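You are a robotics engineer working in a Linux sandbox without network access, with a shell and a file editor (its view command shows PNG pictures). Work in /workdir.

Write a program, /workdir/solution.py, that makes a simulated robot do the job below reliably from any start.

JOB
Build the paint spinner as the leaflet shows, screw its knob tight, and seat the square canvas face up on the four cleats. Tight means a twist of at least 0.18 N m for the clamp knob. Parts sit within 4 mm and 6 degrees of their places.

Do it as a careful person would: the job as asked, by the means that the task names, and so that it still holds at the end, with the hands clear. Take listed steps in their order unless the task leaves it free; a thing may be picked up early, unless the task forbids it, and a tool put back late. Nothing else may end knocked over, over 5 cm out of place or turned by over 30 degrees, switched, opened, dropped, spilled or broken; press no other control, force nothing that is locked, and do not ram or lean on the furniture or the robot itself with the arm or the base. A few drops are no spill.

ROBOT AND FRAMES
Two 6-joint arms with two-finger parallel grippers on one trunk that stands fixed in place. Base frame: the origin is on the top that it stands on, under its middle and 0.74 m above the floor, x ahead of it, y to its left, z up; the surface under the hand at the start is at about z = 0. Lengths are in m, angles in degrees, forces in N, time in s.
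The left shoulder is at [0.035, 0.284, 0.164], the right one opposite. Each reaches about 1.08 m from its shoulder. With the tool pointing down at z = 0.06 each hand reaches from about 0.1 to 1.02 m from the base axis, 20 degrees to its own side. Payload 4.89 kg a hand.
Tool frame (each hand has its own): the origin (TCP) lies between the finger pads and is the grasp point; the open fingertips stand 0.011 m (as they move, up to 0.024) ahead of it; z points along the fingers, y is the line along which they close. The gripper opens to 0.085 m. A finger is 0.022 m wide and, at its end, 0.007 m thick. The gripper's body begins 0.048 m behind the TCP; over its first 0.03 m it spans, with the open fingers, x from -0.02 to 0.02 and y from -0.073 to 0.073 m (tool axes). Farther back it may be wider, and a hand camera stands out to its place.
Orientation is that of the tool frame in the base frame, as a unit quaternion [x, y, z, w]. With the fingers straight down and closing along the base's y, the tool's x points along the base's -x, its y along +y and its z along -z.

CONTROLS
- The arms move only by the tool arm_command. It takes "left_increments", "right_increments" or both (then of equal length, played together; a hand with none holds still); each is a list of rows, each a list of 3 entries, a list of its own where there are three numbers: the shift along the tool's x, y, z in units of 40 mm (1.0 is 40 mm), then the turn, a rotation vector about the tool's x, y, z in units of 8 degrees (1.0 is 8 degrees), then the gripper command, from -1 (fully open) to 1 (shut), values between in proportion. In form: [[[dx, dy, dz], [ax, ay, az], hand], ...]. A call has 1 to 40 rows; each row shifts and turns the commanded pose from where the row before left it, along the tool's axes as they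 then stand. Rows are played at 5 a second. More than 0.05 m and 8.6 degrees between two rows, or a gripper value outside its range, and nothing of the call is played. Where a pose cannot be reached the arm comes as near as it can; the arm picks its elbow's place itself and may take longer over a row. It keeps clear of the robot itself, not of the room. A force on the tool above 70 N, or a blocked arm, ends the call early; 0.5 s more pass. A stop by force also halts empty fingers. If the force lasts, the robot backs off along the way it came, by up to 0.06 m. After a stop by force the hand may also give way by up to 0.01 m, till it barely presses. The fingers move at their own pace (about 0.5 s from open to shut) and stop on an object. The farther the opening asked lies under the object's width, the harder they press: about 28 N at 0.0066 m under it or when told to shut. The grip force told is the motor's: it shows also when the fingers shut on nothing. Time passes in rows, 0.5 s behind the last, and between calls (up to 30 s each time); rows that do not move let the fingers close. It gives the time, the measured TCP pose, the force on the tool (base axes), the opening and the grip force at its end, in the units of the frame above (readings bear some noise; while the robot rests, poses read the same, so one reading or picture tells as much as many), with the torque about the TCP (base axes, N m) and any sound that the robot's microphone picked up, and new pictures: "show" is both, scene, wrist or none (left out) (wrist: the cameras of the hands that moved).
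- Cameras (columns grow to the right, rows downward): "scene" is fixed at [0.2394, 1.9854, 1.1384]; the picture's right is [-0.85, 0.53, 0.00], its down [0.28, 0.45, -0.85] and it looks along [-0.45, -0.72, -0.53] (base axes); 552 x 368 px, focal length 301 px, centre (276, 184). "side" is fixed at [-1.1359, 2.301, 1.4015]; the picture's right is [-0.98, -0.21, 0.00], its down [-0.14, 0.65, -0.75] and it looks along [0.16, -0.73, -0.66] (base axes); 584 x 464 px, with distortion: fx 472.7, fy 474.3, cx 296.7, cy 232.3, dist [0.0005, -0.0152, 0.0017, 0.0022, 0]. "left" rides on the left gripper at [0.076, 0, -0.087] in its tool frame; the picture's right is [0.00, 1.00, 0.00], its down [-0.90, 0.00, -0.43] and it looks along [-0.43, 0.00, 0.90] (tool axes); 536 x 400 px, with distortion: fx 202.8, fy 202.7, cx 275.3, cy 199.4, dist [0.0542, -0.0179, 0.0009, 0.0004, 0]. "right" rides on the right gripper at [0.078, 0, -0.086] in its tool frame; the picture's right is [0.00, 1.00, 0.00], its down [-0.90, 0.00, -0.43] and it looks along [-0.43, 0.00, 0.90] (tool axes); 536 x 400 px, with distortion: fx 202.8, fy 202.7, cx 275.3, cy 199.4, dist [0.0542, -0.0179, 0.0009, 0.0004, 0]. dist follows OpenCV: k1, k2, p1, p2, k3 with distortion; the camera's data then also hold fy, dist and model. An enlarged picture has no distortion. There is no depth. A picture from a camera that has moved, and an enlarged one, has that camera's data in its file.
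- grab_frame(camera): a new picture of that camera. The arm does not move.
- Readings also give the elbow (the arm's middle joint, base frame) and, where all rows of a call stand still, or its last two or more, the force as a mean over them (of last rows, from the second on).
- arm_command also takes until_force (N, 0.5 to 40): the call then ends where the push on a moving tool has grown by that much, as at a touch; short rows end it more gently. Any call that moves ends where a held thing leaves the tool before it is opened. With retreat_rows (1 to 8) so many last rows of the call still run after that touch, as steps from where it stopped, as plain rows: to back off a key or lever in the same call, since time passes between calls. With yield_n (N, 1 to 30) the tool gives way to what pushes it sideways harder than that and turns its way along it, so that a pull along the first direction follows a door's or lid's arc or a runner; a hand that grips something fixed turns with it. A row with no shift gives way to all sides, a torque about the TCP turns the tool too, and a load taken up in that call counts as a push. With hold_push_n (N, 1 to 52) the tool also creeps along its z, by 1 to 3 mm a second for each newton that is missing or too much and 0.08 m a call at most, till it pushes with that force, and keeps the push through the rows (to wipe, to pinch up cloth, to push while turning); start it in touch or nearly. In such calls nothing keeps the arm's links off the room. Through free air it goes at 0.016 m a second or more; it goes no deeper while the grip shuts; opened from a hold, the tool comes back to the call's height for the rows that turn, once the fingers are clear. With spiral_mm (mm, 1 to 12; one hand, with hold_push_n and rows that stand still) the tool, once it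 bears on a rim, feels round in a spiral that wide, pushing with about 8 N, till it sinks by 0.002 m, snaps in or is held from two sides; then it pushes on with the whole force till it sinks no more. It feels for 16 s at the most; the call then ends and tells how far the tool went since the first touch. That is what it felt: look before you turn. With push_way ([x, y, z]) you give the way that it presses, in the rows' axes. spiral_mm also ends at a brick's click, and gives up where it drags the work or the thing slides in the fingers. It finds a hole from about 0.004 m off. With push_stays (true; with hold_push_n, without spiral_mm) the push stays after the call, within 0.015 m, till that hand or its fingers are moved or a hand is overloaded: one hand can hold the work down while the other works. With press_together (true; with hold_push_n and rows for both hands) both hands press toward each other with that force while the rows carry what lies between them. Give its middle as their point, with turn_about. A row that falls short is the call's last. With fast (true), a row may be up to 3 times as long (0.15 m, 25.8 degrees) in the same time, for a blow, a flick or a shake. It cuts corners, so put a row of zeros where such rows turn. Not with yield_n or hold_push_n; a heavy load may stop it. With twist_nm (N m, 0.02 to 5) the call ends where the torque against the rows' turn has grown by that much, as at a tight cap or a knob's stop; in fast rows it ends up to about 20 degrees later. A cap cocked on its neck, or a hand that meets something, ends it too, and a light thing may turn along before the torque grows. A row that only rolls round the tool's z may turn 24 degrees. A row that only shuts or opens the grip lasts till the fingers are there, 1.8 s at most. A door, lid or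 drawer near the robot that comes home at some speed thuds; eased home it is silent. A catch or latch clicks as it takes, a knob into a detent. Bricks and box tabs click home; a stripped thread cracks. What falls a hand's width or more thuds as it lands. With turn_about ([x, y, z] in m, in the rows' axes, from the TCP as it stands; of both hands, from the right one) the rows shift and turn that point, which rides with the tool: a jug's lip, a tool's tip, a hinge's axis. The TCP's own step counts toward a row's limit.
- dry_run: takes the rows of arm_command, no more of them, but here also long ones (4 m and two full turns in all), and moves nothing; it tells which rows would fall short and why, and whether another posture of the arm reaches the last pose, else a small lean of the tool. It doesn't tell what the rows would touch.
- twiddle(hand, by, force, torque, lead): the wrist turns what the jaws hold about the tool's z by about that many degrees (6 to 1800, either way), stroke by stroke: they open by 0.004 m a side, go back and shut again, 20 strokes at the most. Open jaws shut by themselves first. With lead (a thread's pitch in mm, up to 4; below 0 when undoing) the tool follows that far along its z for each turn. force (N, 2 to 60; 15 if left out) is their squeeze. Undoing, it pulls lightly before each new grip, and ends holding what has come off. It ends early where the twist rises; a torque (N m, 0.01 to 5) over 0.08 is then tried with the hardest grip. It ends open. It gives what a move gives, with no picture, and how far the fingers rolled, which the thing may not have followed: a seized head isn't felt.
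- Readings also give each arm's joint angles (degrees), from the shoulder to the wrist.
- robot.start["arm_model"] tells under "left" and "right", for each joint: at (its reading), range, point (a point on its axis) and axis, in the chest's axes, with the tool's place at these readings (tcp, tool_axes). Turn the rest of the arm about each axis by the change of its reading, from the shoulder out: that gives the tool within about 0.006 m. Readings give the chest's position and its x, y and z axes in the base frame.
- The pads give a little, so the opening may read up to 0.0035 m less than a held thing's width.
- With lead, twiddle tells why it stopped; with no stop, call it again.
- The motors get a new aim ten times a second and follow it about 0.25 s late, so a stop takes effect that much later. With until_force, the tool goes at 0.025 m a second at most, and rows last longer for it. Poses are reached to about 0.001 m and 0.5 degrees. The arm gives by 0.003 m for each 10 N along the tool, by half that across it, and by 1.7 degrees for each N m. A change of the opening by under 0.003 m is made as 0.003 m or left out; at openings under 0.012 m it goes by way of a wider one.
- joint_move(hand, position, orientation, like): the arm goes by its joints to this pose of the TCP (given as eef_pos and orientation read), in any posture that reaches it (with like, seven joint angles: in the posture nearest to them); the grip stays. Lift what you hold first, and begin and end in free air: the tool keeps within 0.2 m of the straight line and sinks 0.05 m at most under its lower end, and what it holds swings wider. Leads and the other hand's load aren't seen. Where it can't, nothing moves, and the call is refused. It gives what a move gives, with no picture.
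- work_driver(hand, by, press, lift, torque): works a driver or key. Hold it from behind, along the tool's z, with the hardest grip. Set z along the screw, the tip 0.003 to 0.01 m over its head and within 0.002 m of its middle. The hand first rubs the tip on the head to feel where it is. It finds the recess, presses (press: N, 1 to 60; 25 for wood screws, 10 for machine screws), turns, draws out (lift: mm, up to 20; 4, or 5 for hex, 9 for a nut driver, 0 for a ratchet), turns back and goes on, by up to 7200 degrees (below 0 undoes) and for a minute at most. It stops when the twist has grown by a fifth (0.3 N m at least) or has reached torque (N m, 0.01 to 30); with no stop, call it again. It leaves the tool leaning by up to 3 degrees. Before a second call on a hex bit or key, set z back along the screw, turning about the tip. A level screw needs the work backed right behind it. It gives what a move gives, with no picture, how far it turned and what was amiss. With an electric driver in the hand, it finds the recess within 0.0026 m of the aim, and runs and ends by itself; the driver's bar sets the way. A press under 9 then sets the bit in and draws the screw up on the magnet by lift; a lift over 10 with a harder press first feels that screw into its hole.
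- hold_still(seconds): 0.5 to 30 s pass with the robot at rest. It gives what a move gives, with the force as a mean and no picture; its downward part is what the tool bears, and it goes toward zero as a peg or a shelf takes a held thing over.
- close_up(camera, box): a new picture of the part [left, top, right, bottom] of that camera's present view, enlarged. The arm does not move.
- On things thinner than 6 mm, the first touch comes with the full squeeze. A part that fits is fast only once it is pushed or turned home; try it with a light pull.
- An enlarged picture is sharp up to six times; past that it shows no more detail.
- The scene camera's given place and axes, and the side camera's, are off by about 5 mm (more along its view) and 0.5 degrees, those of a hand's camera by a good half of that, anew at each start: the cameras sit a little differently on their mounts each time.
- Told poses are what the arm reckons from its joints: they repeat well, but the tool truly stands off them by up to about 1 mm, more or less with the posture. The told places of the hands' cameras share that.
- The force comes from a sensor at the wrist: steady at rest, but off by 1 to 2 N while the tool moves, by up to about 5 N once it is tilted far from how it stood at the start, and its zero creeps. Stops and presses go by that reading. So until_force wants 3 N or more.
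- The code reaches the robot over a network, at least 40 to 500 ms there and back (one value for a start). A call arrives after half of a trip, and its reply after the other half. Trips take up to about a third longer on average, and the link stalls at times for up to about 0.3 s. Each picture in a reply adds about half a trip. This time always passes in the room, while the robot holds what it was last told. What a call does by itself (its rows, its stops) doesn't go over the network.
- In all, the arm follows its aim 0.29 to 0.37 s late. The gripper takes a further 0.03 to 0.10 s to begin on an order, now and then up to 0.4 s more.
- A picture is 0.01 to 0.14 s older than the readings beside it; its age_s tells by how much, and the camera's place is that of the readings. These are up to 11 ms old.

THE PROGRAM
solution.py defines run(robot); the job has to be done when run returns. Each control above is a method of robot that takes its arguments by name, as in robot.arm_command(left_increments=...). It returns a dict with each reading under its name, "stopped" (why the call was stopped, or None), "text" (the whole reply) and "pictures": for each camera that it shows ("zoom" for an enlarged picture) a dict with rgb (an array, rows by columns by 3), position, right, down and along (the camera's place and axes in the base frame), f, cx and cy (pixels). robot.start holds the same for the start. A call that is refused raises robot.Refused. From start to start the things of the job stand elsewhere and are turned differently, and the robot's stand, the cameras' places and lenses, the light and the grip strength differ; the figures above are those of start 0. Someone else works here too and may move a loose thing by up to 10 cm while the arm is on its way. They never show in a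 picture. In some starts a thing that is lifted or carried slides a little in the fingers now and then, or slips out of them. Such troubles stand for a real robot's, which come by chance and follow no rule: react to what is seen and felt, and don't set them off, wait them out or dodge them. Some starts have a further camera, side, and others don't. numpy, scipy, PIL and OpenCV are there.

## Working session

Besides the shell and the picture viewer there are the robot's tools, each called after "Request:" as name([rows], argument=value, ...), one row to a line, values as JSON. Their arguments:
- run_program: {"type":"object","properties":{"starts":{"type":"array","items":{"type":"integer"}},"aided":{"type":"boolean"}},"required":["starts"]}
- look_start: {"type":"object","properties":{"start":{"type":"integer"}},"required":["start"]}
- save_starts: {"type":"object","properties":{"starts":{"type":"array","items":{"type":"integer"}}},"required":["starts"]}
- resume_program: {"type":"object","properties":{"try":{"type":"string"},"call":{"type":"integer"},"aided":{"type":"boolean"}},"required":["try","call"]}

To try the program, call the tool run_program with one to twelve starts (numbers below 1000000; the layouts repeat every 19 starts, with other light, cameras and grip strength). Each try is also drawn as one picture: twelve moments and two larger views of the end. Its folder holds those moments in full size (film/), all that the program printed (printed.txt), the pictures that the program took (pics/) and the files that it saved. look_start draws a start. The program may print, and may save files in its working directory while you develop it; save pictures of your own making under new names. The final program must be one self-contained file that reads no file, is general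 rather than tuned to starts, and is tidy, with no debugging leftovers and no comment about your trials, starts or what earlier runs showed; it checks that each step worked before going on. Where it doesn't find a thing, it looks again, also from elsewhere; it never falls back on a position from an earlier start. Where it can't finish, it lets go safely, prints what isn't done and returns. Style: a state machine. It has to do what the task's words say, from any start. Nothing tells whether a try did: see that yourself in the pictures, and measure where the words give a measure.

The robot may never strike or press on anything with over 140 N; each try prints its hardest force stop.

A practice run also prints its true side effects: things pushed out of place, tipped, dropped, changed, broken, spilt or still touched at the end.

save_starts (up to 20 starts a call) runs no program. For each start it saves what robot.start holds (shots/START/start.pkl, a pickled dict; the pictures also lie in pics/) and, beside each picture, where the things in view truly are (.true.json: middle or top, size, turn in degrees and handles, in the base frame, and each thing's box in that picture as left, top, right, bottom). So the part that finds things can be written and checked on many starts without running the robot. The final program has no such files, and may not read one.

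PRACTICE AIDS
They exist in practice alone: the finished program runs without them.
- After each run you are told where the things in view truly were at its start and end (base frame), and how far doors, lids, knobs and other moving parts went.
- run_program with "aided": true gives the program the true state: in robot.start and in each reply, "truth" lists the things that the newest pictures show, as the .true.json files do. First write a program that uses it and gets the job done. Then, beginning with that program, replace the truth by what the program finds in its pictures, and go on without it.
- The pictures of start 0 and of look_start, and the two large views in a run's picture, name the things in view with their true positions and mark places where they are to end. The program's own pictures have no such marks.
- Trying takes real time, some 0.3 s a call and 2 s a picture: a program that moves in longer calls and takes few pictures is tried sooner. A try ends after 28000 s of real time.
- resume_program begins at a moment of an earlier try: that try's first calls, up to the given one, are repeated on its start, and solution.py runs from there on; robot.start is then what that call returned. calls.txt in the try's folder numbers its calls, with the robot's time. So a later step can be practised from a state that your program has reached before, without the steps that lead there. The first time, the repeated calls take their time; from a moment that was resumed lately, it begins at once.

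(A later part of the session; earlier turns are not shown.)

```bash
cd /workdir; python3 -c "
import json,glob,pickle
for s in range(20):
    d=pickle.load(open(f'shots/{s}/start.pkl','rb'))
    print('==',s,d['left_eef_pos'],d['right_eef_pos'],d['chest position'],list(d['pictures']),[(d['pictures'][c]['rgb'].shape,d['pictures'][c]['f']) for c in ('left','right')], d['pictures']['scene']['position'])
    t=json.load(open(f'shots/{s}/pics/000_scene.true.json'))
    for x in t['things']:
        print('   ',x['name'],x['centre'],x['size'],x['yaw'],x['tilt'],{k:v for k,v in x.items() if k not in('name','centre','size','yaw','tilt','box','foot_top_z')})
"; python3 -c "import cv2,scipy,numpy;print(cv2.__version__,scipy.__version__,numpy.__version__)"; python3 -c "import matplotlib"; python3 -c "import torch"; python3 -c "import mujoco"; which gcc
```

```text
== 0 [0.6148, 0.179, 0.2561] [0.6527, -0.4767, 0.3169] [0.0002, -0.0001, 0.1639] ['scene', 'right', 'left', 'side'] [((400, 536, 3), 202.8), ((400, 536, 3), 202.8)] [0.2394 1.9854 1.1384]
    spinner foot [0.404, -0.049, 0.037] [0.136, 0.136, 0.056] 136.0 0 {}
    spinner hub [0.239, 0.3, 0.039] [0.058, 0.058, 0.059] 38.0 0 {}
    lower arm [0.484, 0.207, 0.015] [0.244, 0.022, 0.012] -96.0 0 {}
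    upper arm [0.405, 0.23, 0.015] [0.244, 0.022, 0.012] -90.0 0 {}
    canvas cleat [0.491, -0.198, 0.033] [0.027, 0.027, 0.048] 113.0 0 {}
    square canvas [0.44, -0.285, 0.085] [0.152, 0.152, 0.017] -90.0 90 {}
    spinner leaflet [0.63, -0.035, 0.133] [0.42, 0.193, 0.265] -90.0 0 {}
    mailer leaflet [0.624, 0.485, 0.133] [0.42, 0.193, 0.265] -90.0 0 {}
    spinner board [0.355, -0.035, 0.017] [0.82, 0.33, 0.034] -90.0 0 {}
== 1 [0.5519, 0.1005, 0.3149] [0.568, -0.3256, 0.3523] [0.0001, 0.0002, 0.1641] ['scene', 'right', 'left', 'side'] [((400, 536, 3), 202.8), ((400, 536, 3), 202.8)] [-9.860e-02 -4.000e-04  8.381e-01]
    spinner foot [0.379, -0.049, 0.037] [0.136, 0.136, 0.056] 92.0 0 {}
    thrust bearing [0.308, -0.15, 0.014] [0.032, 0.032, 0.01] 74.0 0 {}
    spinner hub [0.207, -0.002, 0.039] [0.058, 0.058, 0.059] -85.0 0 {}
    lower arm [0.344, 0.205, 0.015] [0.244, 0.022, 0.012] 91.0 0 {}
    upper arm [0.429, 0.235, 0.015] [0.244, 0.022, 0.012] -105.0 0 {}
    brass washer [0.245, -0.215, 0.019] [0.031, 0.031, 0.004] -90.0 0 {}
    canvas cleat [0.401, -0.191, 0.033] [0.027, 0.027, 0.048] 167.0 0 {}
    canvas cleat [0.318, -0.419, 0.033] [0.027, 0.027, 0.048] -146.0 0 {}
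    canvas cleat [0.457, -0.387, 0.033] [0.027, 0.027, 0.048] 89.0 0 {}
    canvas cleat [0.403, -0.261, 0.033] [0.027, 0.027, 0.048] 82.0 0 {}
    square canvas [0.44, -0.285, 0.085] [0.152, 0.152, 0.017] -90.0 90 {}
    clamp knob [0.098, -0.03, 0.008] [0.035, 0.035, 0.016] -107.0 0 {}
    spinner leaflet [0.633, -0.065, 0.133] [0.42, 0.193, 0.265] -90.0 0 {}
    spinner board [0.355, -0.035, 0.017] [0.82, 0.33, 0.034] -90.0 0 {}
== 2 [0.4934, 0.2669, 0.323] [0.5729, -0.196, 0.2746] [-0.0, -0.0001, 0.1641] ['scene', 'right', 'left', 'side'] [((400, 536, 3), 202.8), ((400, 536, 3), 202.8)] [-0.5516  2.0166  1.4265]
    spinner foot [0.37, 0.057, 0.037] [0.136, 0.136, 0.056] 77.0 0 {}
    thrust bearing [0.301, 0.206, 0.014] [0.032, 0.032, 0.01] -159.0 0 {}
    spinner hub [0.2, 0.135, 0.039] [0.058, 0.058, 0.059] -60.0 0 {}
    lower arm [0.321, 0.392, 0.015] [0.244, 0.022, 0.012] -89.0 0 {}
    upper arm [0.417, 0.415, 0.015] [0.244, 0.022, 0.012] -72.0 0 {}
    canvas cleat [0.325, -0.105, 0.034] [0.027, 0.027, 0.048] -90.0 0 {}
    canvas cleat [0.5, -0.167, 0.033] [0.027, 0.027, 0.048] 87.0 0 {}
    canvas cleat [0.424, -0.307, 0.033] [0.027, 0.027, 0.048] -85.0 0 {}
    canvas cleat [0.399, -0.229, 0.033] [0.027, 0.027, 0.048] 13.0 0 {}
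    square canvas [0.44, -0.185, 0.085] [0.152, 0.152, 0.017] -90.0 90 {}
    clamp knob [0.178, -0.237, 0.01] [0.035, 0.035, 0.016] 49.0 15 {}
    spinner leaflet [0.63, 0.065, 0.133] [0.42, 0.193, 0.265] -90.0 0 {}
    spinner board [0.355, 0.065, 0.017] [0.82, 0.33, 0.034] -90.0 0 {}
    mailer leaflet [0.624, 0.585, 0.133] [0.42, 0.193, 0.265] -90.0 0 {}
== 3 [0.5167, 0.2195, 0.338] [0.626, -0.2764, 0.2607] [-0.0001, -0.0001, 0.164] ['scene', 'right', 'left', 'side'] [((400, 536, 3), 202.8), ((400, 536, 3), 202.8)] [0.4267 2.1777 1.4355]
    spinner foot [0.358, 0.081, 0.037] [0.136, 0.136, 0.056] 131.0 0 {}
    spinner hub [0.172, 0.28, 0.039] [0.058, 0.058, 0.059] 143.0 0 {}
    lower arm [0.275, 0.314, 0.015] [0.244, 0.022, 0.012] -85.0 0 {}
    upper arm [0.419, 0.318, 0.015] [0.244, 0.022, 0.012] 93.0 0 {}
    canvas cleat [0.41, -0.118, 0.033] [0.027, 0.027, 0.048] -117.0 0 {}
    canvas cleat [0.434, -0.222, 0.033] [0.027, 0.027, 0.048] 54.0 0 {}
    square canvas [0.39, -0.235, 0.085] [0.152, 0.152, 0.017] -90.0 90 {}
    spinner leaflet [0.585, -0.007, 0.133] [0.42, 0.193, 0.265] -91.0 0 {}
    mailer leaflet [0.574, 0.535, 0.133] [0.42, 0.193, 0.265] -90.0 0 {}
    spinner board [0.305, 0.015, 0.017] [0.82, 0.33, 0.034] -90.0 0 {}
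== 4 [0.6067, 0.3877, 0.2716] [0.5405, -0.151, 0.298] [-0.0001, 0.0001, 0.1641] ['scene', 'right', 'left', 'side'] [((400, 536, 3), 202.8), ((400, 536, 3), 202.8)] [-0.0945  0.01    0.8424]
    spinner foot [0.32, 0.065, 0.037] [0.136, 0.136, 0.056] -90.0 0 {}
    thrust bearing [0.238, 0.192, 0.014] [0.032, 0.032, 0.01] -71.0 0 {}
    spinner hub [0.204, 0.37, 0.039] [0.058, 0.058, 0.059] -35.0 0 {}
    lower arm [0.346, 0.432, 0.015] [0.244, 0.022, 0.012] 75.0 0 {}
    upper arm [0.445, 0.376, 0.015] [0.244, 0.022, 0.012] -86.0 0 {}
    brass washer [0.245, -0.115, 0.019] [0.031, 0.031, 0.004] -90.0 0 {}
    canvas cleat [0.461, 0.167, 0.033] [0.027, 0.027, 0.048] -105.0 0 {}
    canvas cleat [0.402, -0.254, 0.033] [0.027, 0.027, 0.048] 4.0 0 {}
    canvas cleat [0.494, -0.184, 0.033] [0.027, 0.027, 0.048] -19.0 0 {}
    canvas cleat [0.375, -0.308, 0.033] [0.027, 0.027, 0.048] 175.0 0 {}
    square canvas [0.44, -0.185, 0.085] [0.152, 0.152, 0.017] -90.0 90 {}
    clamp knob [0.206, 0.042, 0.017] [0.035, 0.035, 0.016] -63.0 0 {}
    mailer leaflet [0.624, 0.585, 0.133] [0.42, 0.193, 0.265] -90.0 0 {}
    spinner leaflet [0.63, 0.065, 0.133] [0.42, 0.193, 0.265] -90.0 0 {}
    spinner board [0.355, 0.065, 0.017] [0.82, 0.33, 0.034] -90.0 0 {}
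== 5 [0.5103, 0.2331, 0.3577] [0.6375, -0.3286, 0.2843] [-0.0001, 0.0001, 0.1642] ['scene', 'right', 'left', 'side'] [((400, 536, 3), 202.8), ((400, 536, 3), 202.8)] [ 0.4596 -0.5099  1.5046]
    spinner foot [0.271, -0.031, 0.037] [0.136, 0.136, 0.056] 163.0 0 {}
    spinner hub [0.073, 0.1, 0.03] [0.058, 0.058, 0.059] 37.0 0 {}
    lower arm [0.295, 0.28, 0.015] [0.244, 0.022, 0.012] -90.0 0 {}
    upper arm [0.355, 0.28, 0.015] [0.244, 0.022, 0.012] -90.0 0 {}
    canvas cleat [0.403, 0.008, 0.033] [0.027, 0.027, 0.048] 45.0 0 {}
    canvas cleat [0.465, -0.274, 0.033] [0.027, 0.027, 0.048] -21.0 0 {}
    canvas cleat [0.312, -0.302, 0.021] [0.027, 0.027, 0.048] 45.0 80 {}
    square canvas [0.39, -0.235, 0.085] [0.152, 0.152, 0.017] -90.0 90 {}
    clamp knob [0.084, -0.063, 0.008] [0.035, 0.035, 0.016] 151.0 0 {}
    spinner leaflet [0.58, 0.015, 0.133] [0.42, 0.193, 0.265] -90.0 0 {}
    mailer leaflet [0.573, 0.535, 0.133] [0.42, 0.193, 0.265] -90.0 0 {}
== 6 [0.6007, 0.3087, 0.2781] [0.5318, -0.179, 0.2698] [-0.0001, -0.0001, 0.1641] ['scene', 'right', 'left', 'side'] [((400, 536, 3), 202.8), ((400, 536, 3), 202.8)] [-0.5792  1.9229  1.5395]
    spinner foot [0.425, 0.055, 0.037] [0.136, 0.136, 0.056] -18.0 0 {}
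    thrust bearing [0.253, 0.179, 0.014] [0.032, 0.032, 0.01] -2.0 0 {}
    spinner hub [0.194, 0.356, 0.039] [0.058, 0.058, 0.059] -55.0 0 {}
    lower arm [0.335, 0.329, 0.015] [0.244, 0.022, 0.012] -90.0 0 {}
    upper arm [0.41, 0.39, 0.015] [0.244, 0.022, 0.012] -89.0 0 {}
    canvas cleat [0.384, -0.148, 0.033] [0.027, 0.027, 0.048] 106.0 0 {}
    canvas cleat [0.388, -0.195, 0.033] [0.027, 0.027, 0.048] 80.0 0 {}
    canvas cleat [0.408, -0.318, 0.033] [0.027, 0.027, 0.048] 14.0 0 {}
    canvas cleat [0.336, -0.238, 0.033] [0.027, 0.027, 0.048] -156.0 0 {}
    square canvas [0.43, -0.186, 0.085] [0.152, 0.152, 0.017] -90.0 90 {}
    clamp knob [0.269, -0.332, 0.017] [0.035, 0.035, 0.016] -99.0 0 {}
    spinner leaflet [0.635, 0.043, 0.133] [0.42, 0.193, 0.265] -89.0 0 {}
    mailer leaflet [0.624, 0.585, 0.133] [0.42, 0.193, 0.265] -90.0 0 {}
    spinner board [0.345, 0.064, 0.017] [0.82, 0.33, 0.034] -90.0 0 {}
== 7 [0.6083, 0.2476, 0.3094] [0.5339, -0.1719, 0.2613] [0.0, 0.0, 0.164] ['scene', 'right', 'left', 'side'] [((400, 536, 3), 202.8), ((400, 536, 3), 202.8)] [-0.1019  0.0017  0.8355]
    spinner foot [0.27, 0.015, 0.037] [0.136, 0.136, 0.056] -90.0 0 {}
    spinner hub [0.156, 0.205, 0.039] [0.058, 0.058, 0.059] -168.0 0 {}
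    lower arm [0.295, 0.28, 0.015] [0.244, 0.022, 0.012] -90.0 0 {}
    upper arm [0.38, 0.264, 0.015] [0.244, 0.022, 0.012] 101.0 0 {}
    brass washer [0.195, -0.165, 0.019] [0.031, 0.031, 0.004] -90.0 0 {}
    canvas cleat [0.398, 0.038, 0.033] [0.027, 0.027, 0.048] 103.0 0 {}
    canvas cleat [0.294, -0.375, 0.033] [0.027, 0.027, 0.048] -101.0 0 {}
    canvas cleat [0.465, -0.29, 0.033] [0.027, 0.027, 0.048] -68.0 0 {}
    canvas cleat [0.321, -0.241, 0.033] [0.027, 0.027, 0.048] -100.0 0 {}
    square canvas [0.39, -0.235, 0.085] [0.152, 0.152, 0.017] -90.0 90 {}
    clamp knob [-0.01, -0.121, 0.008] [0.035, 0.035, 0.016] 108.0 0 {}
    spinner leaflet [0.585, -0.008, 0.133] [0.42, 0.193, 0.265] -90.0 0 {}
    mailer leaflet [0.574, 0.535, 0.133] [0.42, 0.193, 0.265] -90.0 0 {}
    spinner board [0.305, 0.015, 0.017] [0.82, 0.33, 0.034] -90.0 0 {}
== 8 [0.5467, 0.4988, 0.2968] [0.4743, -0.0249, 0.2884] [-0.0001, 0.0, 0.164] ['scene', 'right', 'left', 'side'] [((400, 536, 3), 202.8), ((400, 536, 3), 202.8)] [-1.0848  1.8234  1.5002]
    spinner foot [0.329, 0.129, 0.037] [0.136, 0.136, 0.056] 126.0 0 {}
    spinner hub [0.193, 0.395, 0.039] [0.058, 0.058, 0.059] 105.0 0 {}
    lower arm [0.321, 0.394, 0.015] [0.244, 0.022, 0.012] -88.0 0 {}
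    upper arm [0.405, 0.417, 0.015] [0.244, 0.022, 0.012] -73.0 0 {}
    canvas cleat [0.476, 0.164, 0.033] [0.027, 0.027, 0.048] 105.0 0 {}
    canvas cleat [0.375, -0.27, 0.033] [0.027, 0.027, 0.048] -16.0 0 {}
    canvas cleat [0.415, -0.319, 0.033] [0.027, 0.027, 0.048] 149.0 0 {}
    canvas cleat [0.361, -0.325, 0.033] [0.027, 0.027, 0.048] 116.0 0 {}
    square canvas [0.44, -0.185, 0.085] [0.152, 0.152, 0.017] -90.0 90 {}
    mailer leaflet [0.624, 0.585, 0.133] [0.42, 0.193, 0.265] -90.0 0 {}
    spinner leaflet [0.63, 0.065, 0.133] [0.42, 0.193, 0.265] -90.0 0 {}
    spinner board [0.355, 0.065, 0.017] [0.82, 0.33, 0.034] -90.0 0 {}
== 9 [0.5155, 0.2211, 0.294] [0.5403, -0.1511, 0.2949] [-0.0, 0.0002, 0.164] ['scene', 'right', 'left', 'side'] [((400, 536, 3), 202.8), ((400, 536, 3), 202.8)] [-0.0973  0.0117  0.8402]
    spinner foot [0.402, 0.075, 0.037] [0.136, 0.136, 0.056] -179.0 0 {}
    thrust bearing [0.174, 0.421, 0.014] [0.032, 0.032, 0.01] -111.0 0 {}
    spinner hub [0.203, 0.095, 0.039] [0.058, 0.058, 0.059] -47.0 0 {}
    lower arm [0.295, 0.33, 0.015] [0.244, 0.022, 0.012] -90.0 0 {}
    upper arm [0.393, 0.343, 0.015] [0.244, 0.022, 0.012] 107.0 0 {}
    brass washer [0.195, -0.115, 0.019] [0.031, 0.031, 0.004] -90.0 0 {}
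    canvas cleat [0.285, -0.033, 0.033] [0.027, 0.027, 0.048] 169.0 0 {}
    canvas cleat [0.311, -0.34, 0.033] [0.027, 0.027, 0.048] 146.0 0 {}
    canvas cleat [0.325, -0.219, 0.033] [0.027, 0.027, 0.048] -151.0 0 {}
    canvas cleat [0.324, -0.292, 0.033] [0.027, 0.027, 0.048] -167.0 0 {}
    square canvas [0.39, -0.185, 0.085] [0.152, 0.152, 0.017] -90.0 90 {}
    clamp knob [0.106, 0.086, 0.008] [0.035, 0.035, 0.016] 102.0 0 {}
    spinner leaflet [0.585, 0.057, 0.133] [0.42, 0.193, 0.265] -90.0 0 {}
    spinner board [0.305, 0.065, 0.017] [0.82, 0.33, 0.034] -90.0 0 {}
    mailer leaflet [0.574, 0.585, 0.133] [0.42, 0.193, 0.265] -90.0 0 {}
== 10 [0.5694, 0.2198, 0.317] [0.5755, -0.3935, 0.2761] [0.0, -0.0003, 0.164] ['scene', 'right', 'left', 'side'] [((400, 536, 3), 202.8), ((400, 536, 3), 202.8)] [0.469  2.5633 1.5381]
    spinner foot [0.416, -0.014, 0.037] [0.136, 0.136, 0.056] 122.0 0 {}
    spinner hub [0.192, 0.343, 0.039] [0.058, 0.058, 0.059] 116.0 0 {}
    lower arm [0.337, 0.341, 0.015] [0.244, 0.022, 0.012] -103.0 0 {}
    upper arm [0.437, 0.332, 0.015] [0.244, 0.022, 0.012] -105.0 0 {}
    canvas cleat [0.383, -0.17, 0.033] [0.027, 0.027, 0.048] -154.0 0 {}
    canvas cleat [0.498, -0.258, 0.033] [0.027, 0.027, 0.048] 177.0 0 {}
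    canvas cleat [0.378, -0.308, 0.021] [0.027, 0.027, 0.048] 93.0 80 {}
    canvas cleat [0.327, -0.439, 0.012] [0.027, 0.027, 0.048] 132.0 80 {}
    square canvas [0.44, -0.235, 0.085] [0.152, 0.152, 0.017] -90.0 90 {}
    clamp knob [0.251, -0.291, 0.017] [0.035, 0.035, 0.016] -141.0 0 {}
    spinner leaflet [0.63, 0.015, 0.133] [0.42, 0.193, 0.265] -90.0 0 {}
    mailer leaflet [0.623, 0.535, 0.133] [0.42, 0.193, 0.265] -90.0 0 {}
    spinner board [0.355, 0.015, 0.017] [0.82, 0.33, 0.034] -90.0 0 {}
== 11 [0.5481, 0.1188, 0.3128] [0.6093, -0.4796, 0.341] [0.0002, -0.0001, 0.1639] ['scene', 'right', 'left', 'side'] [((400, 536, 3), 202.8), ((400, 536, 3), 202.8)] [-0.0966 -0.0117  0.8408]
    spinner foot [0.302, -0.07, 0.037] [0.136, 0.136, 0.056] -147.0 0 {}
    thrust bearing [0.13, -0.2, 0.011] [0.032, 0.032, 0.01] -139.0 26 {}
    spinner hub [0.21, 0.264, 0.039] [0.058, 0.058, 0.059] -56.0 0 {}
    lower arm [0.294, 0.302, 0.015] [0.244, 0.022, 0.012] 96.0 0 {}
    upper arm [0.367, 0.173, 0.015] [0.244, 0.022, 0.012] 96.0 0 {}
    brass washer [0.192, -0.252, 0.019] [0.031, 0.031, 0.004] -90.0 0 {}
    canvas cleat [0.271, -0.195, 0.033] [0.027, 0.027, 0.048] -74.0 0 {}
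    canvas cleat [0.314, -0.319, 0.033] [0.027, 0.027, 0.048] 25.0 0 {}
    canvas cleat [0.447, -0.367, 0.033] [0.027, 0.027, 0.048] 141.0 0 {}
    square canvas [0.387, -0.321, 0.085] [0.152, 0.152, 0.017] -90.0 90 {}
    clamp knob [0.193, -0.445, 0.017] [0.035, 0.035, 0.016] 56.0 0 {}
    spinner leaflet [0.58, -0.085, 0.133] [0.42, 0.193, 0.265] -90.0 0 {}
    mailer leaflet [0.574, 0.435, 0.133] [0.42, 0.193, 0.265] -90.0 0 {}
    spinner board [0.301, -0.072, 0.017] [0.82, 0.33, 0.034] -90.0 0 {}
== 12 [0.5956, 0.2885, 0.2728] [0.5128, -0.2278, 0.294] [-0.0001, -0.0, 0.164] ['scene', 'right', 'left', 'side'] [((400, 536, 3), 202.8), ((400, 536, 3), 202.8)] [-1.1867  2.0013  1.1352]
    spinner foot [0.382, 0.072, 0.037] [0.136, 0.136, 0.056] -180.0 0 {}
    spinner hub [0.244, 0.365, 0.039] [0.058, 0.058, 0.059] -49.0 0 {}
    lower arm [0.332, 0.303, 0.015] [0.244, 0.022, 0.012] -95.0 0 {}
    upper arm [0.436, 0.329, 0.015] [0.244, 0.022, 0.012] -92.0 0 {}
    canvas cleat [0.35, -0.12, 0.033] [0.027, 0.027, 0.048] -122.0 0 {}
    canvas cleat [0.388, -0.266, 0.033] [0.027, 0.027, 0.048] 158.0 0 {}
    canvas cleat [0.321, -0.374, 0.033] [0.027, 0.027, 0.048] -148.0 0 {}
    canvas cleat [0.374, -0.322, 0.033] [0.027, 0.027, 0.048] -172.0 0 {}
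    square canvas [0.431, -0.263, 0.085] [0.152, 0.152, 0.017] -89.0 90 {}
    mailer leaflet [0.624, 0.485, 0.133] [0.42, 0.193, 0.265] -90.0 0 {}
    spinner leaflet [0.629, -0.037, 0.133] [0.42, 0.193, 0.265] -89.0 0 {}
    spinner board [0.344, -0.014, 0.017] [0.82, 0.33, 0.034] -89.0 0 {}
== 13 [0.545, 0.35, 0.2675] [0.5486, -0.1144, 0.3125] [0.0002, 0.0002, 0.1641] ['scene', 'right', 'left', 'side'] [((400, 536, 3), 202.8), ((400, 536, 3), 202.8)] [-0.6012  2.1577  1.222 ]
    spinner foot [0.37, 0.095, 0.037] [0.136, 0.136, 0.056] 82.0 0 {}
    spinner hub [0.111, 0.154, 0.03] [0.058, 0.058, 0.059] -112.0 0 {}
    lower arm [0.345, 0.33, 0.015] [0.244, 0.022, 0.012] -90.0 0 {}
    upper arm [0.405, 0.33, 0.015] [0.244, 0.022, 0.012] -90.0 0 {}
    canvas cleat [0.379, -0.225, 0.033] [0.027, 0.027, 0.048] 96.0 0 {}
    canvas cleat [0.486, -0.275, 0.033] [0.027, 0.027, 0.048] 173.0 0 {}
    canvas cleat [0.412, -0.309, 0.033] [0.027, 0.027, 0.048] -94.0 0 {}
    square canvas [0.44, -0.185, 0.085] [0.152, 0.152, 0.017] -90.0 90 {}
    clamp knob [0.092, -0.151, 0.008] [0.035, 0.035, 0.016] 34.0 0 {}
    spinner leaflet [0.635, 0.05, 0.133] [0.42, 0.193, 0.265] -89.0 0 {}
    mailer leaflet [0.624, 0.585, 0.133] [0.42, 0.193, 0.265] -90.0 0 {}
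    spinner board [0.355, 0.065, 0.017] [0.82, 0.33, 0.034] -90.0 0 {}
== 14 [0.5339, 0.172, 0.2796] [0.5602, -0.2854, 0.282] [0.0, 0.0, 0.164] ['scene', 'right', 'left', 'side'] [((400, 536, 3), 202.8), ((400, 536, 3), 202.8)] [-0.7919  2.339   1.4144]
    spinner foot [0.331, -0.058, 0.037] [0.136, 0.136, 0.056] 144.0 0 {}
    thrust bearing [0.295, 0.092, 0.014] [0.032, 0.032, 0.01] 45.0 0 {}
    spinner hub [0.209, 0.27, 0.039] [0.058, 0.058, 0.059] -144.0 0 {}
    lower arm [0.34, 0.265, 0.015] [0.244, 0.022, 0.012] -81.0 0 {}
    upper arm [0.483, 0.248, 0.015] [0.244, 0.022, 0.012] -94.0 0 {}
    canvas cleat [0.476, 0.074, 0.033] [0.027, 0.027, 0.048] -109.0 0 {}
    canvas cleat [0.338, -0.421, 0.033] [0.027, 0.027, 0.048] -128.0 0 {}
    canvas cleat [0.478, -0.295, 0.033] [0.027, 0.027, 0.048] -16.0 0 {}
    canvas cleat [0.369, -0.336, 0.033] [0.027, 0.027, 0.048] 174.0 0 {}
    square canvas [0.44, -0.285, 0.085] [0.152, 0.152, 0.017] -90.0 90 {}
    clamp knob [0.177, -0.317, 0.01] [0.035, 0.035, 0.016] 43.0 14 {}
    spinner leaflet [0.634, -0.029, 0.133] [0.42, 0.193, 0.265] -90.0 0 {}
    mailer leaflet [0.624, 0.485, 0.133] [0.42, 0.193, 0.265] -90.0 0 {}
    spinner board [0.355, -0.035, 0.017] [0.82, 0.33, 0.034] -90.0 0 {}
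== 15 [0.5984, 0.4392, 0.3047] [0.5517, -0.1029, 0.2978] [0.0001, -0.0, 0.1639] ['scene', 'right', 'left', 'side'] [((400, 536, 3), 202.8), ((400, 536, 3), 202.8)] [-0.103   0.0104  0.8352]
    spinner foot [0.303, 0.042, 0.037] [0.136, 0.136, 0.056] -73.0 0 {}
    thrust bearing [0.162, 0.064, 0.014] [0.032, 0.032, 0.01] 104.0 0 {}
    spinner hub [0.228, 0.419, 0.039] [0.058, 0.058, 0.059] -85.0 0 {}
    lower arm [0.295, 0.33, 0.015] [0.244, 0.022, 0.012] -90.0 0 {}
    upper arm [0.337, 0.319, 0.015] [0.244, 0.022, 0.012] -88.0 0 {}
    brass washer [0.195, -0.115, 0.019] [0.031, 0.031, 0.004] -90.0 0 {}
    canvas cleat [0.436, 0.026, 0.033] [0.027, 0.027, 0.048] 60.0 0 {}
    canvas cleat [0.343, -0.291, 0.033] [0.027, 0.027, 0.048] 179.0 0 {}
    canvas cleat [0.273, -0.353, 0.024] [0.027, 0.027, 0.048] 59.0 0 {}
    canvas cleat [0.329, -0.208, 0.033] [0.027, 0.027, 0.048] -169.0 0 {}
    square canvas [0.39, -0.185, 0.085] [0.152, 0.152, 0.017] -90.0 90 {}
    clamp knob [0.052, -0.082, 0.008] [0.035, 0.035, 0.016] 177.0 0 {}
    mailer leaflet [0.573, 0.585, 0.133] [0.42, 0.193, 0.265] -90.0 0 {}
    spinner leaflet [0.58, 0.065, 0.133] [0.42, 0.193, 0.265] -90.0 0 {}
    spinner board [0.305, 0.065, 0.017] [0.82, 0.33, 0.034] -90.0 0 {}
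== 16 [0.5326, 0.1772, 0.3571] [0.5212, -0.3846, 0.3174] [0.0, 0.0001, 0.164] ['scene', 'right', 'left', 'side'] [((400, 536, 3), 202.8), ((400, 536, 3), 202.8)] [-0.0998  0.0118  0.838 ]
    spinner foot [0.325, -0.009, 0.037] [0.136, 0.136, 0.056] 101.0 0 {}
    thrust bearing [0.033, 0.175, 0.005] [0.032, 0.032, 0.01] -43.0 0 {}
    spinner hub [0.213, 0.374, 0.039] [0.058, 0.058, 0.059] -114.0 0 {}
    lower arm [0.345, 0.28, 0.015] [0.244, 0.022, 0.012] -90.0 0 {}
    upper arm [0.439, 0.299, 0.015] [0.244, 0.022, 0.012] -63.0 0 {}
    brass washer [0.245, -0.165, 0.019] [0.031, 0.031, 0.004] -90.0 0 {}
    canvas cleat [0.402, -0.204, 0.033] [0.027, 0.027, 0.048] 96.0 0 {}
    canvas cleat [0.481, -0.295, 0.033] [0.027, 0.027, 0.048] 21.0 0 {}
    canvas cleat [0.388, -0.308, 0.033] [0.027, 0.027, 0.048] -63.0 0 {}
    canvas cleat [0.335, -0.372, 0.033] [0.027, 0.027, 0.048] 39.0 0 {}
    square canvas [0.44, -0.235, 0.085] [0.152, 0.152, 0.017] -90.0 90 {}
    clamp knob [0.083, -0.09, 0.008] [0.035, 0.035, 0.016] -152.0 0 {}
    spinner leaflet [0.637, 0.017, 0.133] [0.42, 0.193, 0.265] -90.0 0 {}
    spinner board [0.355, 0.015, 0.017] [0.82, 0.33, 0.034] -90.0 0 {}
== 17 [0.5319, 0.1777, 0.2648] [0.5624, -0.3057, 0.2681] [0.0001, -0.0001, 0.164] ['scene', 'right', 'left', 'side'] [((400, 536, 3), 202.8), ((400, 536, 3), 202.8)] [-0.0971 -0.0067  0.8397]
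    spinner foot [0.438, -0.061, 0.037] [0.136, 0.136, 0.056] -91.0 0 {}
    thrust bearing [0.261, 0.078, 0.014] [0.032, 0.032, 0.01] 11.0 0 {}
    spinner hub [0.15, 0.237, 0.027] [0.058, 0.058, 0.059] -125.0 59 {}
    lower arm [0.345, 0.23, 0.015] [0.244, 0.022, 0.012] -90.0 0 {}
    upper arm [0.448, 0.257, 0.015] [0.244, 0.022, 0.012] -99.0 0 {}
    brass washer [0.245, -0.215, 0.019] [0.031, 0.031, 0.004] -90.0 0 {}
    canvas cleat [0.378, 0.075, 0.033] [0.027, 0.027, 0.048] -31.0 0 {}
    canvas cleat [0.368, -0.477, 0.012] [0.027, 0.027, 0.048] -162.0 80 {}
    canvas cleat [0.492, -0.357, 0.033] [0.027, 0.027, 0.048] -172.0 0 {}
    canvas cleat [0.497, -0.267, 0.033] [0.027, 0.027, 0.048] 95.0 0 {}
    square canvas [0.44, -0.285, 0.085] [0.152, 0.152, 0.017] -90.0 90 {}
    clamp knob [0.298, -0.032, 0.017] [0.035, 0.035, 0.016] -155.0 0 {}
    spinner leaflet [0.637, -0.071, 0.133] [0.42, 0.193, 0.265] -91.0 0 {}
    mailer leaflet [0.624, 0.485, 0.133] [0.42, 0.193, 0.265] -90.0 0 {}
    spinner board [0.355, -0.035, 0.017] [0.82, 0.33, 0.034] -90.0 0 {}
== 18 [0.5536, 0.0899, 0.3298] [0.5073, -0.3344, 0.2713] [0.0, -0.0, 0.1639] ['scene', 'right', 'left', 'side'] [((400, 536, 3), 202.8), ((400, 536, 3), 202.8)] [0.4492 1.7836 1.114 ]
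    spinner foot [0.321, -0.091, 0.037] [0.136, 0.136, 0.056] 13.0 0 {}
    spinner hub [0.26, 0.135, 0.039] [0.058, 0.058, 0.059] -27.0 0 {}
    lower arm [0.32, 0.297, 0.015] [0.244, 0.022, 0.012] -126.0 0 {}
    upper arm [0.449, 0.286, 0.015] [0.244, 0.022, 0.012] 101.0 0 {}
    canvas cleat [0.482, -0.088, 0.033] [0.027, 0.027, 0.048] -36.0 0 {}
    canvas cleat [0.432, -0.394, 0.033] [0.027, 0.027, 0.048] -89.0 0 {}
    canvas cleat [0.485, -0.349, 0.033] [0.027, 0.027, 0.048] 27.0 0 {}
    canvas cleat [0.385, -0.421, 0.033] [0.027, 0.027, 0.048] -61.0 0 {}
    square canvas [0.44, -0.285, 0.085] [0.152, 0.152, 0.017] -90.0 90 {}
    spinner leaflet [0.63, -0.035, 0.133] [0.42, 0.193, 0.265] -90.0 0 {}
    spinner board [0.355, -0.035, 0.017] [0.82, 0.33, 0.034] -90.0 0 {}
== 19 [0.4669, 0.0856, 0.3479] [0.4925, -0.3431, 0.2842] [-0.0002, -0.0, 0.1639] ['scene', 'right', 'left', 'side'] [((400, 536, 3), 202.8), ((400, 536, 3), 202.8)] [0.5044 2.4054 0.5231]
    spinner foot [0.404, -0.049, 0.037] [0.136, 0.136, 0.056] 136.0 0 {}
    thrust bearing [0.301, 0.145, 0.014] [0.032, 0.032, 0.01] 17.0 0 {}
    spinner hub [0.239, 0.3, 0.039] [0.058, 0.058, 0.059] 38.0 0 {}
    lower arm [0.484, 0.207, 0.015] [0.244, 0.022, 0.012] -96.0 0 {}
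    upper arm [0.405, 0.23, 0.015] [0.244, 0.022, 0.012] -90.0 0 {}
    brass washer [0.245, -0.215, 0.019] [0.031, 0.031, 0.004] -90.0 0 {}
    canvas cleat [0.491, -0.198, 0.033] [0.027, 0.027, 0.048] 113.0 0 {}
    canvas cleat [0.381, -0.429, 0.033] [0.027, 0.027, 0.048] 124.0 0 {}
    canvas cleat [0.302, -0.416, 0.021] [0.027, 0.027, 0.048] 157.0 80 {}
    canvas cleat [0.387, -0.306, 0.033] [0.027, 0.027, 0.048] -112.0 0 {}
    square canvas [0.44, -0.285, 0.085] [0.152, 0.152, 0.017] -90.0 90 {}
    spinner leaflet [0.63, -0.035, 0.133] [0.42, 0.193, 0.265] -90.0 0 {}
    spinner board [0.355, -0.035, 0.017] [0.82, 0.33, 0.034] -90.0 0 {}
4.12.0 1.16.1 2.3.5Traceback (most recent call last):
  File "<string>", line 1, in <module>
    import matplotlib
ModuleNotFoundError: No module named 'matplotlib'
Traceback (most recent call last):
  File "<string>", line 1, in <module>
    import torch
ModuleNotFoundError: No module named 'torch'
which: no gcc in (/usr/local/sbin:/usr/local/bin:/usr/sbin:/usr/bin:/sbin:/bin)
```

Request:
look_start(start=1)

```text
time_s: 0.0
left_eef_pos: [0.5519, 0.1005, 0.3149]
left_orientation: [0.0, 1.0, 0.0, 0.0]
left_contact_force: [0.0, 0.0, 0.0]
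left_ft_torque: [0.0, 0.0, 0.0]
left_width: 0.0851
left_grasp_force: 0.0
left_joint angles: [19.8, 10.8, 0.0, 82.8, 93.6, 90.0, 19.8]
left_elbow: [0.1332, 0.386, 0.5812]
right_eef_pos: [0.568, -0.3256, 0.3523]
right_orientation: [0.0, 1.0, 0.0, 0.0]
right_contact_force: [0.0, 0.0, 0.0]
right_ft_torque: [0.0, 0.0, 0.0]
right_width: 0.0851
right_grasp_force: 0.1
right_joint angles: [-4.5, 0.9, 0.0, 88.3, 89.3, 90.0, -4.5]
right_elbow: [0.0681, -0.414, 0.589]
chest position: [0.0001, 0.0002, 0.1641]
chest axes: [[1.0, 0.0004, 0.0], [-0.0004, 1.0, 0.0], [0.0, 0.0, 1.0]]
head pan, tilt: [-0.3, 65.6]
pictures: runs/002_start1/pics/000_scene.png, runs/002_start1/pics/000_right.png, runs/002_start1/pics/000_left.png, runs/002_start1/pics/000_side.png
```

Request:
look_start(start=17)

```text
time_s: 0.0
left_eef_pos: [0.5319, 0.1777, 0.2648]
left_orientation: [0.0, 1.0, 0.001, 0.0]
left_contact_force: [0.0, 0.0, 0.0]
left_ft_torque: [0.0, 0.0, 0.0]
left_width: 0.0853
left_grasp_force: 0.0
left_joint angles: [12.6, 4.0, 0.0, 97.9, 101.9, 90.1, 12.5]
left_elbow: [0.0878, 0.4072, 0.5881]
right_eef_pos: [0.5624, -0.3057, 0.2681]
right_orientation: [0.0, 1.0, 0.001, 0.0]
right_contact_force: [0.0, 0.0, 0.0]
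right_ft_torque: [0.0, 0.0, 0.0]
right_width: 0.0853
right_grasp_force: 0.0
right_joint angles: [-2.3, 1.8, 0.0, 99.8, 101.6, 89.9, -2.3]
right_elbow: [0.0743, -0.4139, 0.589]
chest position: [0.0001, -0.0001, 0.164]
chest axes: [[1.0, 0.0, 0.0], [0.0, 1.0, 0.0], [0.0, 0.0, 1.0]]
head pan, tilt: [-6.1, 64.2]
pictures: runs/003_start17/pics/000_scene.png, runs/003_start17/pics/000_right.png, runs/003_start17/pics/000_left.png, runs/003_start17/pics/000_side.png
```

```bash
cd /workdir; mkdir -p tools; cat > tools/mont.py <<'E'
import sys,cv2,numpy as np
def mont(ims,cols,w=None):
    if w: ims=[cv2.resize(i,(w,int(i.shape[0]*w/i.shape[1])),interpolation=cv2.INTER_CUBIC if w>i.shape[1] else cv2.INTER_AREA) for i in ims]
    H=max(i.shape[0] for i in ims);W=max(i.shape[1] for i in ims)
    rows=(len(ims)+cols-1)//cols
    o=np.zeros((rows*H,cols*W,3),np.uint8)
    for k,i in enumerate(ims):
        if i.ndim==2: i=np.dstack([i]*3)
        o[k//cols*H:k//cols*H+i.shape[0],k%cols*W:k%cols*W+i.shape[1]]=i
    return o
if __name__=='__main__':
    out=sys.argv[1];cols=int(sys.argv[2]);w=int(sys.argv[3])
    ims=[]
    for f in sys.argv[4:]:
        i=cv2.imread(f)
        if w: i=cv2.resize(i,(w,int(i.shape[0]*w/i.shape[1])),interpolation=cv2.INTER_CUBIC if w>i.shape[1] else cv2.INTER_AREA)
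        cv2.putText(i,f[-40:],(3,12),0,0.4,(0,255,0),1); ims.append(i)
    cv2.imwrite(out,mont(ims,cols))
E
python3 tools/mont.py pics/m1.png 2 900 shots/{1,4,9,17}/pics/000_scene.png; python3 -c "
import pickle
d=pickle.load(open('shots/1/start.pkl','rb'))
print(d.keys()); print({a:(b.shape if a=='rgb' else b) for a,b in d['pictures']['scene'].items()})"
```

```text
dict_keys(['stopped', 'text', 'time_s', 'left_eef_pos', 'left_orientation', 'left_contact_force', 'left_ft_torque', 'left_width', 'left_grasp_force', 'left_joint angles', 'left_elbow', 'right_eef_pos', 'right_orientation', 'right_contact_force', 'right_ft_torque', 'right_width', 'right_grasp_force', 'right_joint angles', 'right_elbow', 'chest position', 'chest axes', 'head pan, tilt', 'pictures', 'arm_model'])
{'position': array([-9.860e-02, -4.000e-04,  8.381e-01]), 'right': array([-0.0054, -1.    ,  0.    ]), 'down': array([-0.9108,  0.0049, -0.4129]), 'along': array([ 0.4129, -0.0022, -0.9108]), 'f': 208.6, 'cx': 276.0, 'cy': 184.0, 'age_s': 0.109, 'rgb': (368, 552, 3)}
```

View /workdir/pics/m1.png

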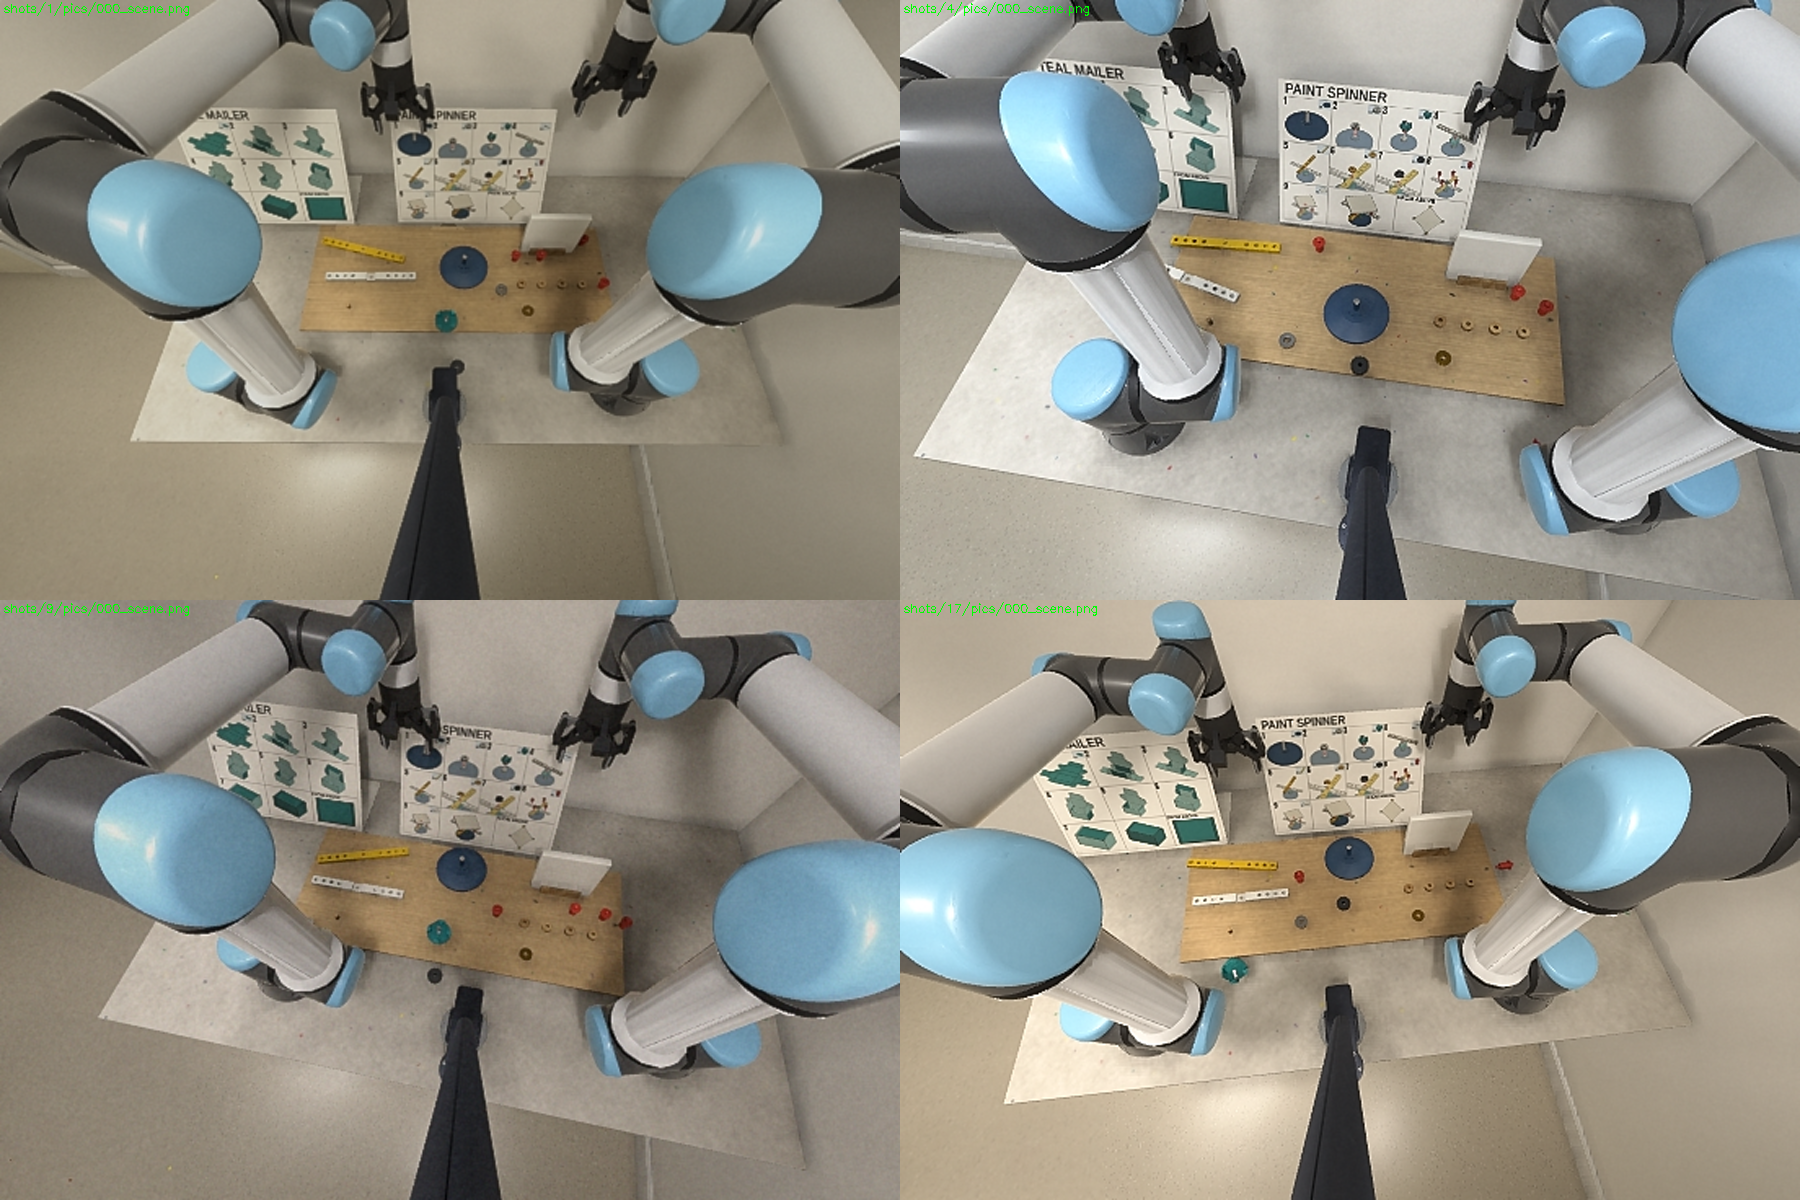

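```bash
cd /workdir; cat > solution.py <<'E'
import numpy as np, cv2, pickle, os, sys, time
from scipy.spatial.transform import Rotation as Rot

class Rig:
    def __init__(s, robot):
        s.r=robot; s.last=robot.start; s.grip={'left':-1,'right':-1}
    def pose(s,h):
        return np.array(s.last[h+'_eef_pos']), Rot.from_quat(s.last[h+'_orientation']).as_matrix()
    def move(s,h,p,R,**kw):
        p0,R0=s.pose(h)
        rv=Rot.from_matrix(R0.T@R).as_rotvec()
        n=max(1,int(np.ceil(max(np.linalg.norm(p-p0)/0.04,np.degrees(np.linalg.norm(rv))/8))))
        rows=[];Rc=R0
        for i in range(n):
            rows.append([list(Rc.T@(p-p0)/n/0.04),list(np.degrees(rv)/n/8),s.grip[h]])
            Rc=Rc@Rot.from_rotvec(rv/n).as_matrix()
        s.last=s.r.arm_command(**{h+'_increments':rows},**kw)
        print('move',h,np.round(p,4),s.last[h+'_eef_pos'],s.last['stopped'])
def toolR(yaw,pitch=0):
    R=np.array([[-1,0,0],[0,1,0],[0,0,-1.]])
    return Rot.from_euler('z',yaw,degrees=True).as_matrix()@Rot.from_euler('y',-pitch,degrees=True).as_matrix()@R
def run(robot):
    print(os.getcwd(), os.listdir('.'), [a for a in dir(robot) if not a.startswith('_')])
    g=Rig(robot)
    print(robot.start.get('truth'))
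    g.move('right',np.array([0.45,-0.5,0.35]),toolR(0))
    g.move('left',np.array([0.44,-0.065,0.28]),toolR(0,30),show='both')
    print(g.last['text'])
    print(g.last.keys())
    r=robot.close_up(camera='left',box=[90,60,460,340])
    print({k:v for k,v in r['pictures']['zoom'].items() if k!='rgb'}, r['pictures']['zoom']['rgb'].shape, r['text'], r.keys())
    for x in (100,215,330):
        for y in (80,155,230):
            robot.close_up(camera='left',box=[x,y,x+125,y+94])
    g.move('left',np.array([0.38,-0.065,0.28]),toolR(0,-25),show='both')
    print(g.last['truth'])
    g.move('left',np.array([0.38,0.25,0.28]),toolR(0,-25),show='both')
    g.move('right',np.array([0.38,-0.3,0.28]),toolR(0,-25),show='both')
    print(g.last['text'])
E
```

```text
(no output)
```

Request:
run_program(starts=[1], aided=true)

```text
start 1: the program ran to its end; ended at 19 s after 15 calls; force stops 0; side effects: none; picture: runs/004_start1/film.png
truly, at the start (base frame, m): spinner foot middle [0.379, -0.049, 0.037], turned 92.0 degrees; thrust bearing middle [0.308, -0.15, 0.014], turned 74.0 degrees; spinner hub middle [0.207, -0.002, 0.039], turned -85.0 degrees; lower arm middle [0.344, 0.205, 0.015], turned 91.0 degrees; upper arm middle [0.429, 0.235, 0.015], turned -105.0 degrees; brass washer middle [0.245, -0.215, 0.019], turned -90.0 degrees; canvas cleat middle [0.401, -0.191, 0.033], turned 167.0 degrees; canvas cleat middle [0.318, -0.419, 0.033], turned -146.0 degrees; canvas cleat middle [0.457, -0.387, 0.033], turned 89.0 degrees; canvas cleat middle [0.403, -0.261, 0.033], turned 82.0 degrees; square canvas middle [0.44, -0.285, 0.085], turned -90.0 degrees; clamp knob middle [0.098, -0.03, 0.008], turned -107.0 degrees; spinner leaflet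 middle [0.633, -0.065, 0.133], turned -90.0 degrees; spinner board middle [0.355, -0.035, 0.017], turned -90.0 degrees
truly, at the end (base frame, m): spinner foot middle [0.379, -0.049, 0.037], turned 92.0 degrees; thrust bearing middle [0.308, -0.15, 0.014], turned 74.0 degrees; spinner hub middle [0.207, -0.002, 0.039], turned -85.0 degrees; lower arm middle [0.344, 0.205, 0.015], turned 91.0 degrees; upper arm middle [0.429, 0.235, 0.015], turned -105.0 degrees; brass washer middle [0.245, -0.215, 0.019], turned -90.0 degrees; canvas cleat middle [0.401, -0.191, 0.033], turned 167.0 degrees; canvas cleat middle [0.318, -0.419, 0.033], turned -146.0 degrees; canvas cleat middle [0.457, -0.387, 0.033], turned 89.0 degrees; canvas cleat middle [0.403, -0.261, 0.033], turned 82.0 degrees; square canvas middle [0.44, -0.285, 0.085], turned -90.0 degrees; clamp knob middle [0.098, -0.03, 0.008], turned -107.0 degrees; spinner board middle [0.355, -0.035, 0.017], turned -90.0 degrees; mailer leaflet middle [0.624, 0.485, 0.133], turned -90.0 degrees; spinner leaflet middle [0.633, -0.065, 0.133], turned -90.0 degrees
': [0.344, 0.205, 0.015], 'size': [0.244, 0.022, 0.012], 'yaw': 91.0, 'tilt': 0, 'foot_top_z': [0.009, 0.021]}, {'name': 'upper arm', 'centre': [0.429, 0.235, 0.015], 'size': [0.244, 0.022, 0.012], 'yaw': -105.0, 'tilt': 0, 'foot_top_z': [0.009, 0.021]}, {'name': 'brass washer', 'centre': [0.245, -0.215, 0.019], 'size': [0.031, 0.031, 0.004], 'yaw': -90.0, 'tilt': 0, 'foot_top_z': [0.017, 0.021]}, {'name': 'canvas cleat', 'centre': [0.401, -0.191, 0.033], 'size': [0.027, 0.027, 0.048], 'yaw': 167.0, 'tilt': 0, 'foot_top_z': [0.009, 0.057]}, {'name': 'canvas cleat', 'centre': [0.318, -0.419, 0.033], 'size': [0.027, 0.027, 0.048], 'yaw': -146.0, 'tilt': 0, 'foot_top_z':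 [0.009, 0.057]}, {'name': 'canvas cleat', 'centre': [0.457, -0.387, 0.033], 'size': [0.027, 0.027, 0.048], 'yaw': 89.0, 'tilt': 0, 'foot_top_z': [0.009, 0.057]}, {'name': 'canvas cleat', 'centre': [0.403, -0.261, 0.033], 'size': [0.027, 0.027, 0.048], 'yaw': 82.0, 'tilt': 0, 'foot_top_z': [0.009, 0.057]}, {'name': 'square canvas', 'centre': [0.44, -0.285, 0.085], 'size': [0.152, 0.152, 0.017], 'yaw': -90.0, 'tilt': 90, 'foot_top_z': [0.009, 0.161]}, {'name': 'clamp knob', 'centre': [0.098, -0.03, 0.008], 'size': [0.035, 0.035, 0.016], 'yaw': -107.0, 'tilt': 0, 'foot_top_z': [0.0, 0.016]}, {'name': 'spinner board', 'centre': [0.355, -0.035, 0.017], 'size': [0.82, 0.33, 0.034], 'yaw': -90.0, 'tilt': 0, 'foot_top_z': [0.0, 0.034]}, {'name': 'spinner leaflet', 'centre': [0.633, -0.065, 0.133], 'size': [0.42, 0.193, 0.265], 'yaw': -90.0, 'tilt': 0, 'foot_top_z': [0.0, 0.265]}]
move left [0.38 0.25 0.28] [0.3797, 0.2498, 0.2804] None
move right [ 0.38 -0.3   0.28] [0.3801, -0.2997, 0.2803] None
time_s: 18.2
left_eef_pos: [0.38, 0.2494, 0.2804]
left_orientation: [-0.001, 0.976, 0.002, -0.218]
left_contact_force: [0.6, 0.3, 0.6]
left_ft_torque: [-0.05, -0.03, 0.0]
left_width: 0.0851
left_grasp_force: 0.0
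left_joint angles: [5.0, -5.9, 0.0, 102.5, 71.5, 88.1, 4.7]
left_elbow: [0.0159, 0.417, 0.5871]
right_eef_pos: [0.3801, -0.2997, 0.2803]
right_orientation: [-0.002, 0.977, -0.003, -0.215]
right_contact_force: [1.6, 1.7, -1.0]
right_ft_torque: [-0.2, 0.27, 0.11]
right_width: 0.0851
right_grasp_force: 0.0
right_joint angles: [-1.7, -8.4, 0.0, 104.7, 71.4, 91.1, -1.7]
right_elbow: [-0.0021, -0.4111, 0.5839]
right joints allow a turn about the tool's z of: [170.0, -170.0]
chest position: [0.0001, 0.0002, 0.1641]
chest axes: [[1.0, 0.0, 0.0], [0.0, 1.0, 0.0], [0.0, 0.0, 1.0]]
head pan, tilt: [-0.3, 65.6]
```

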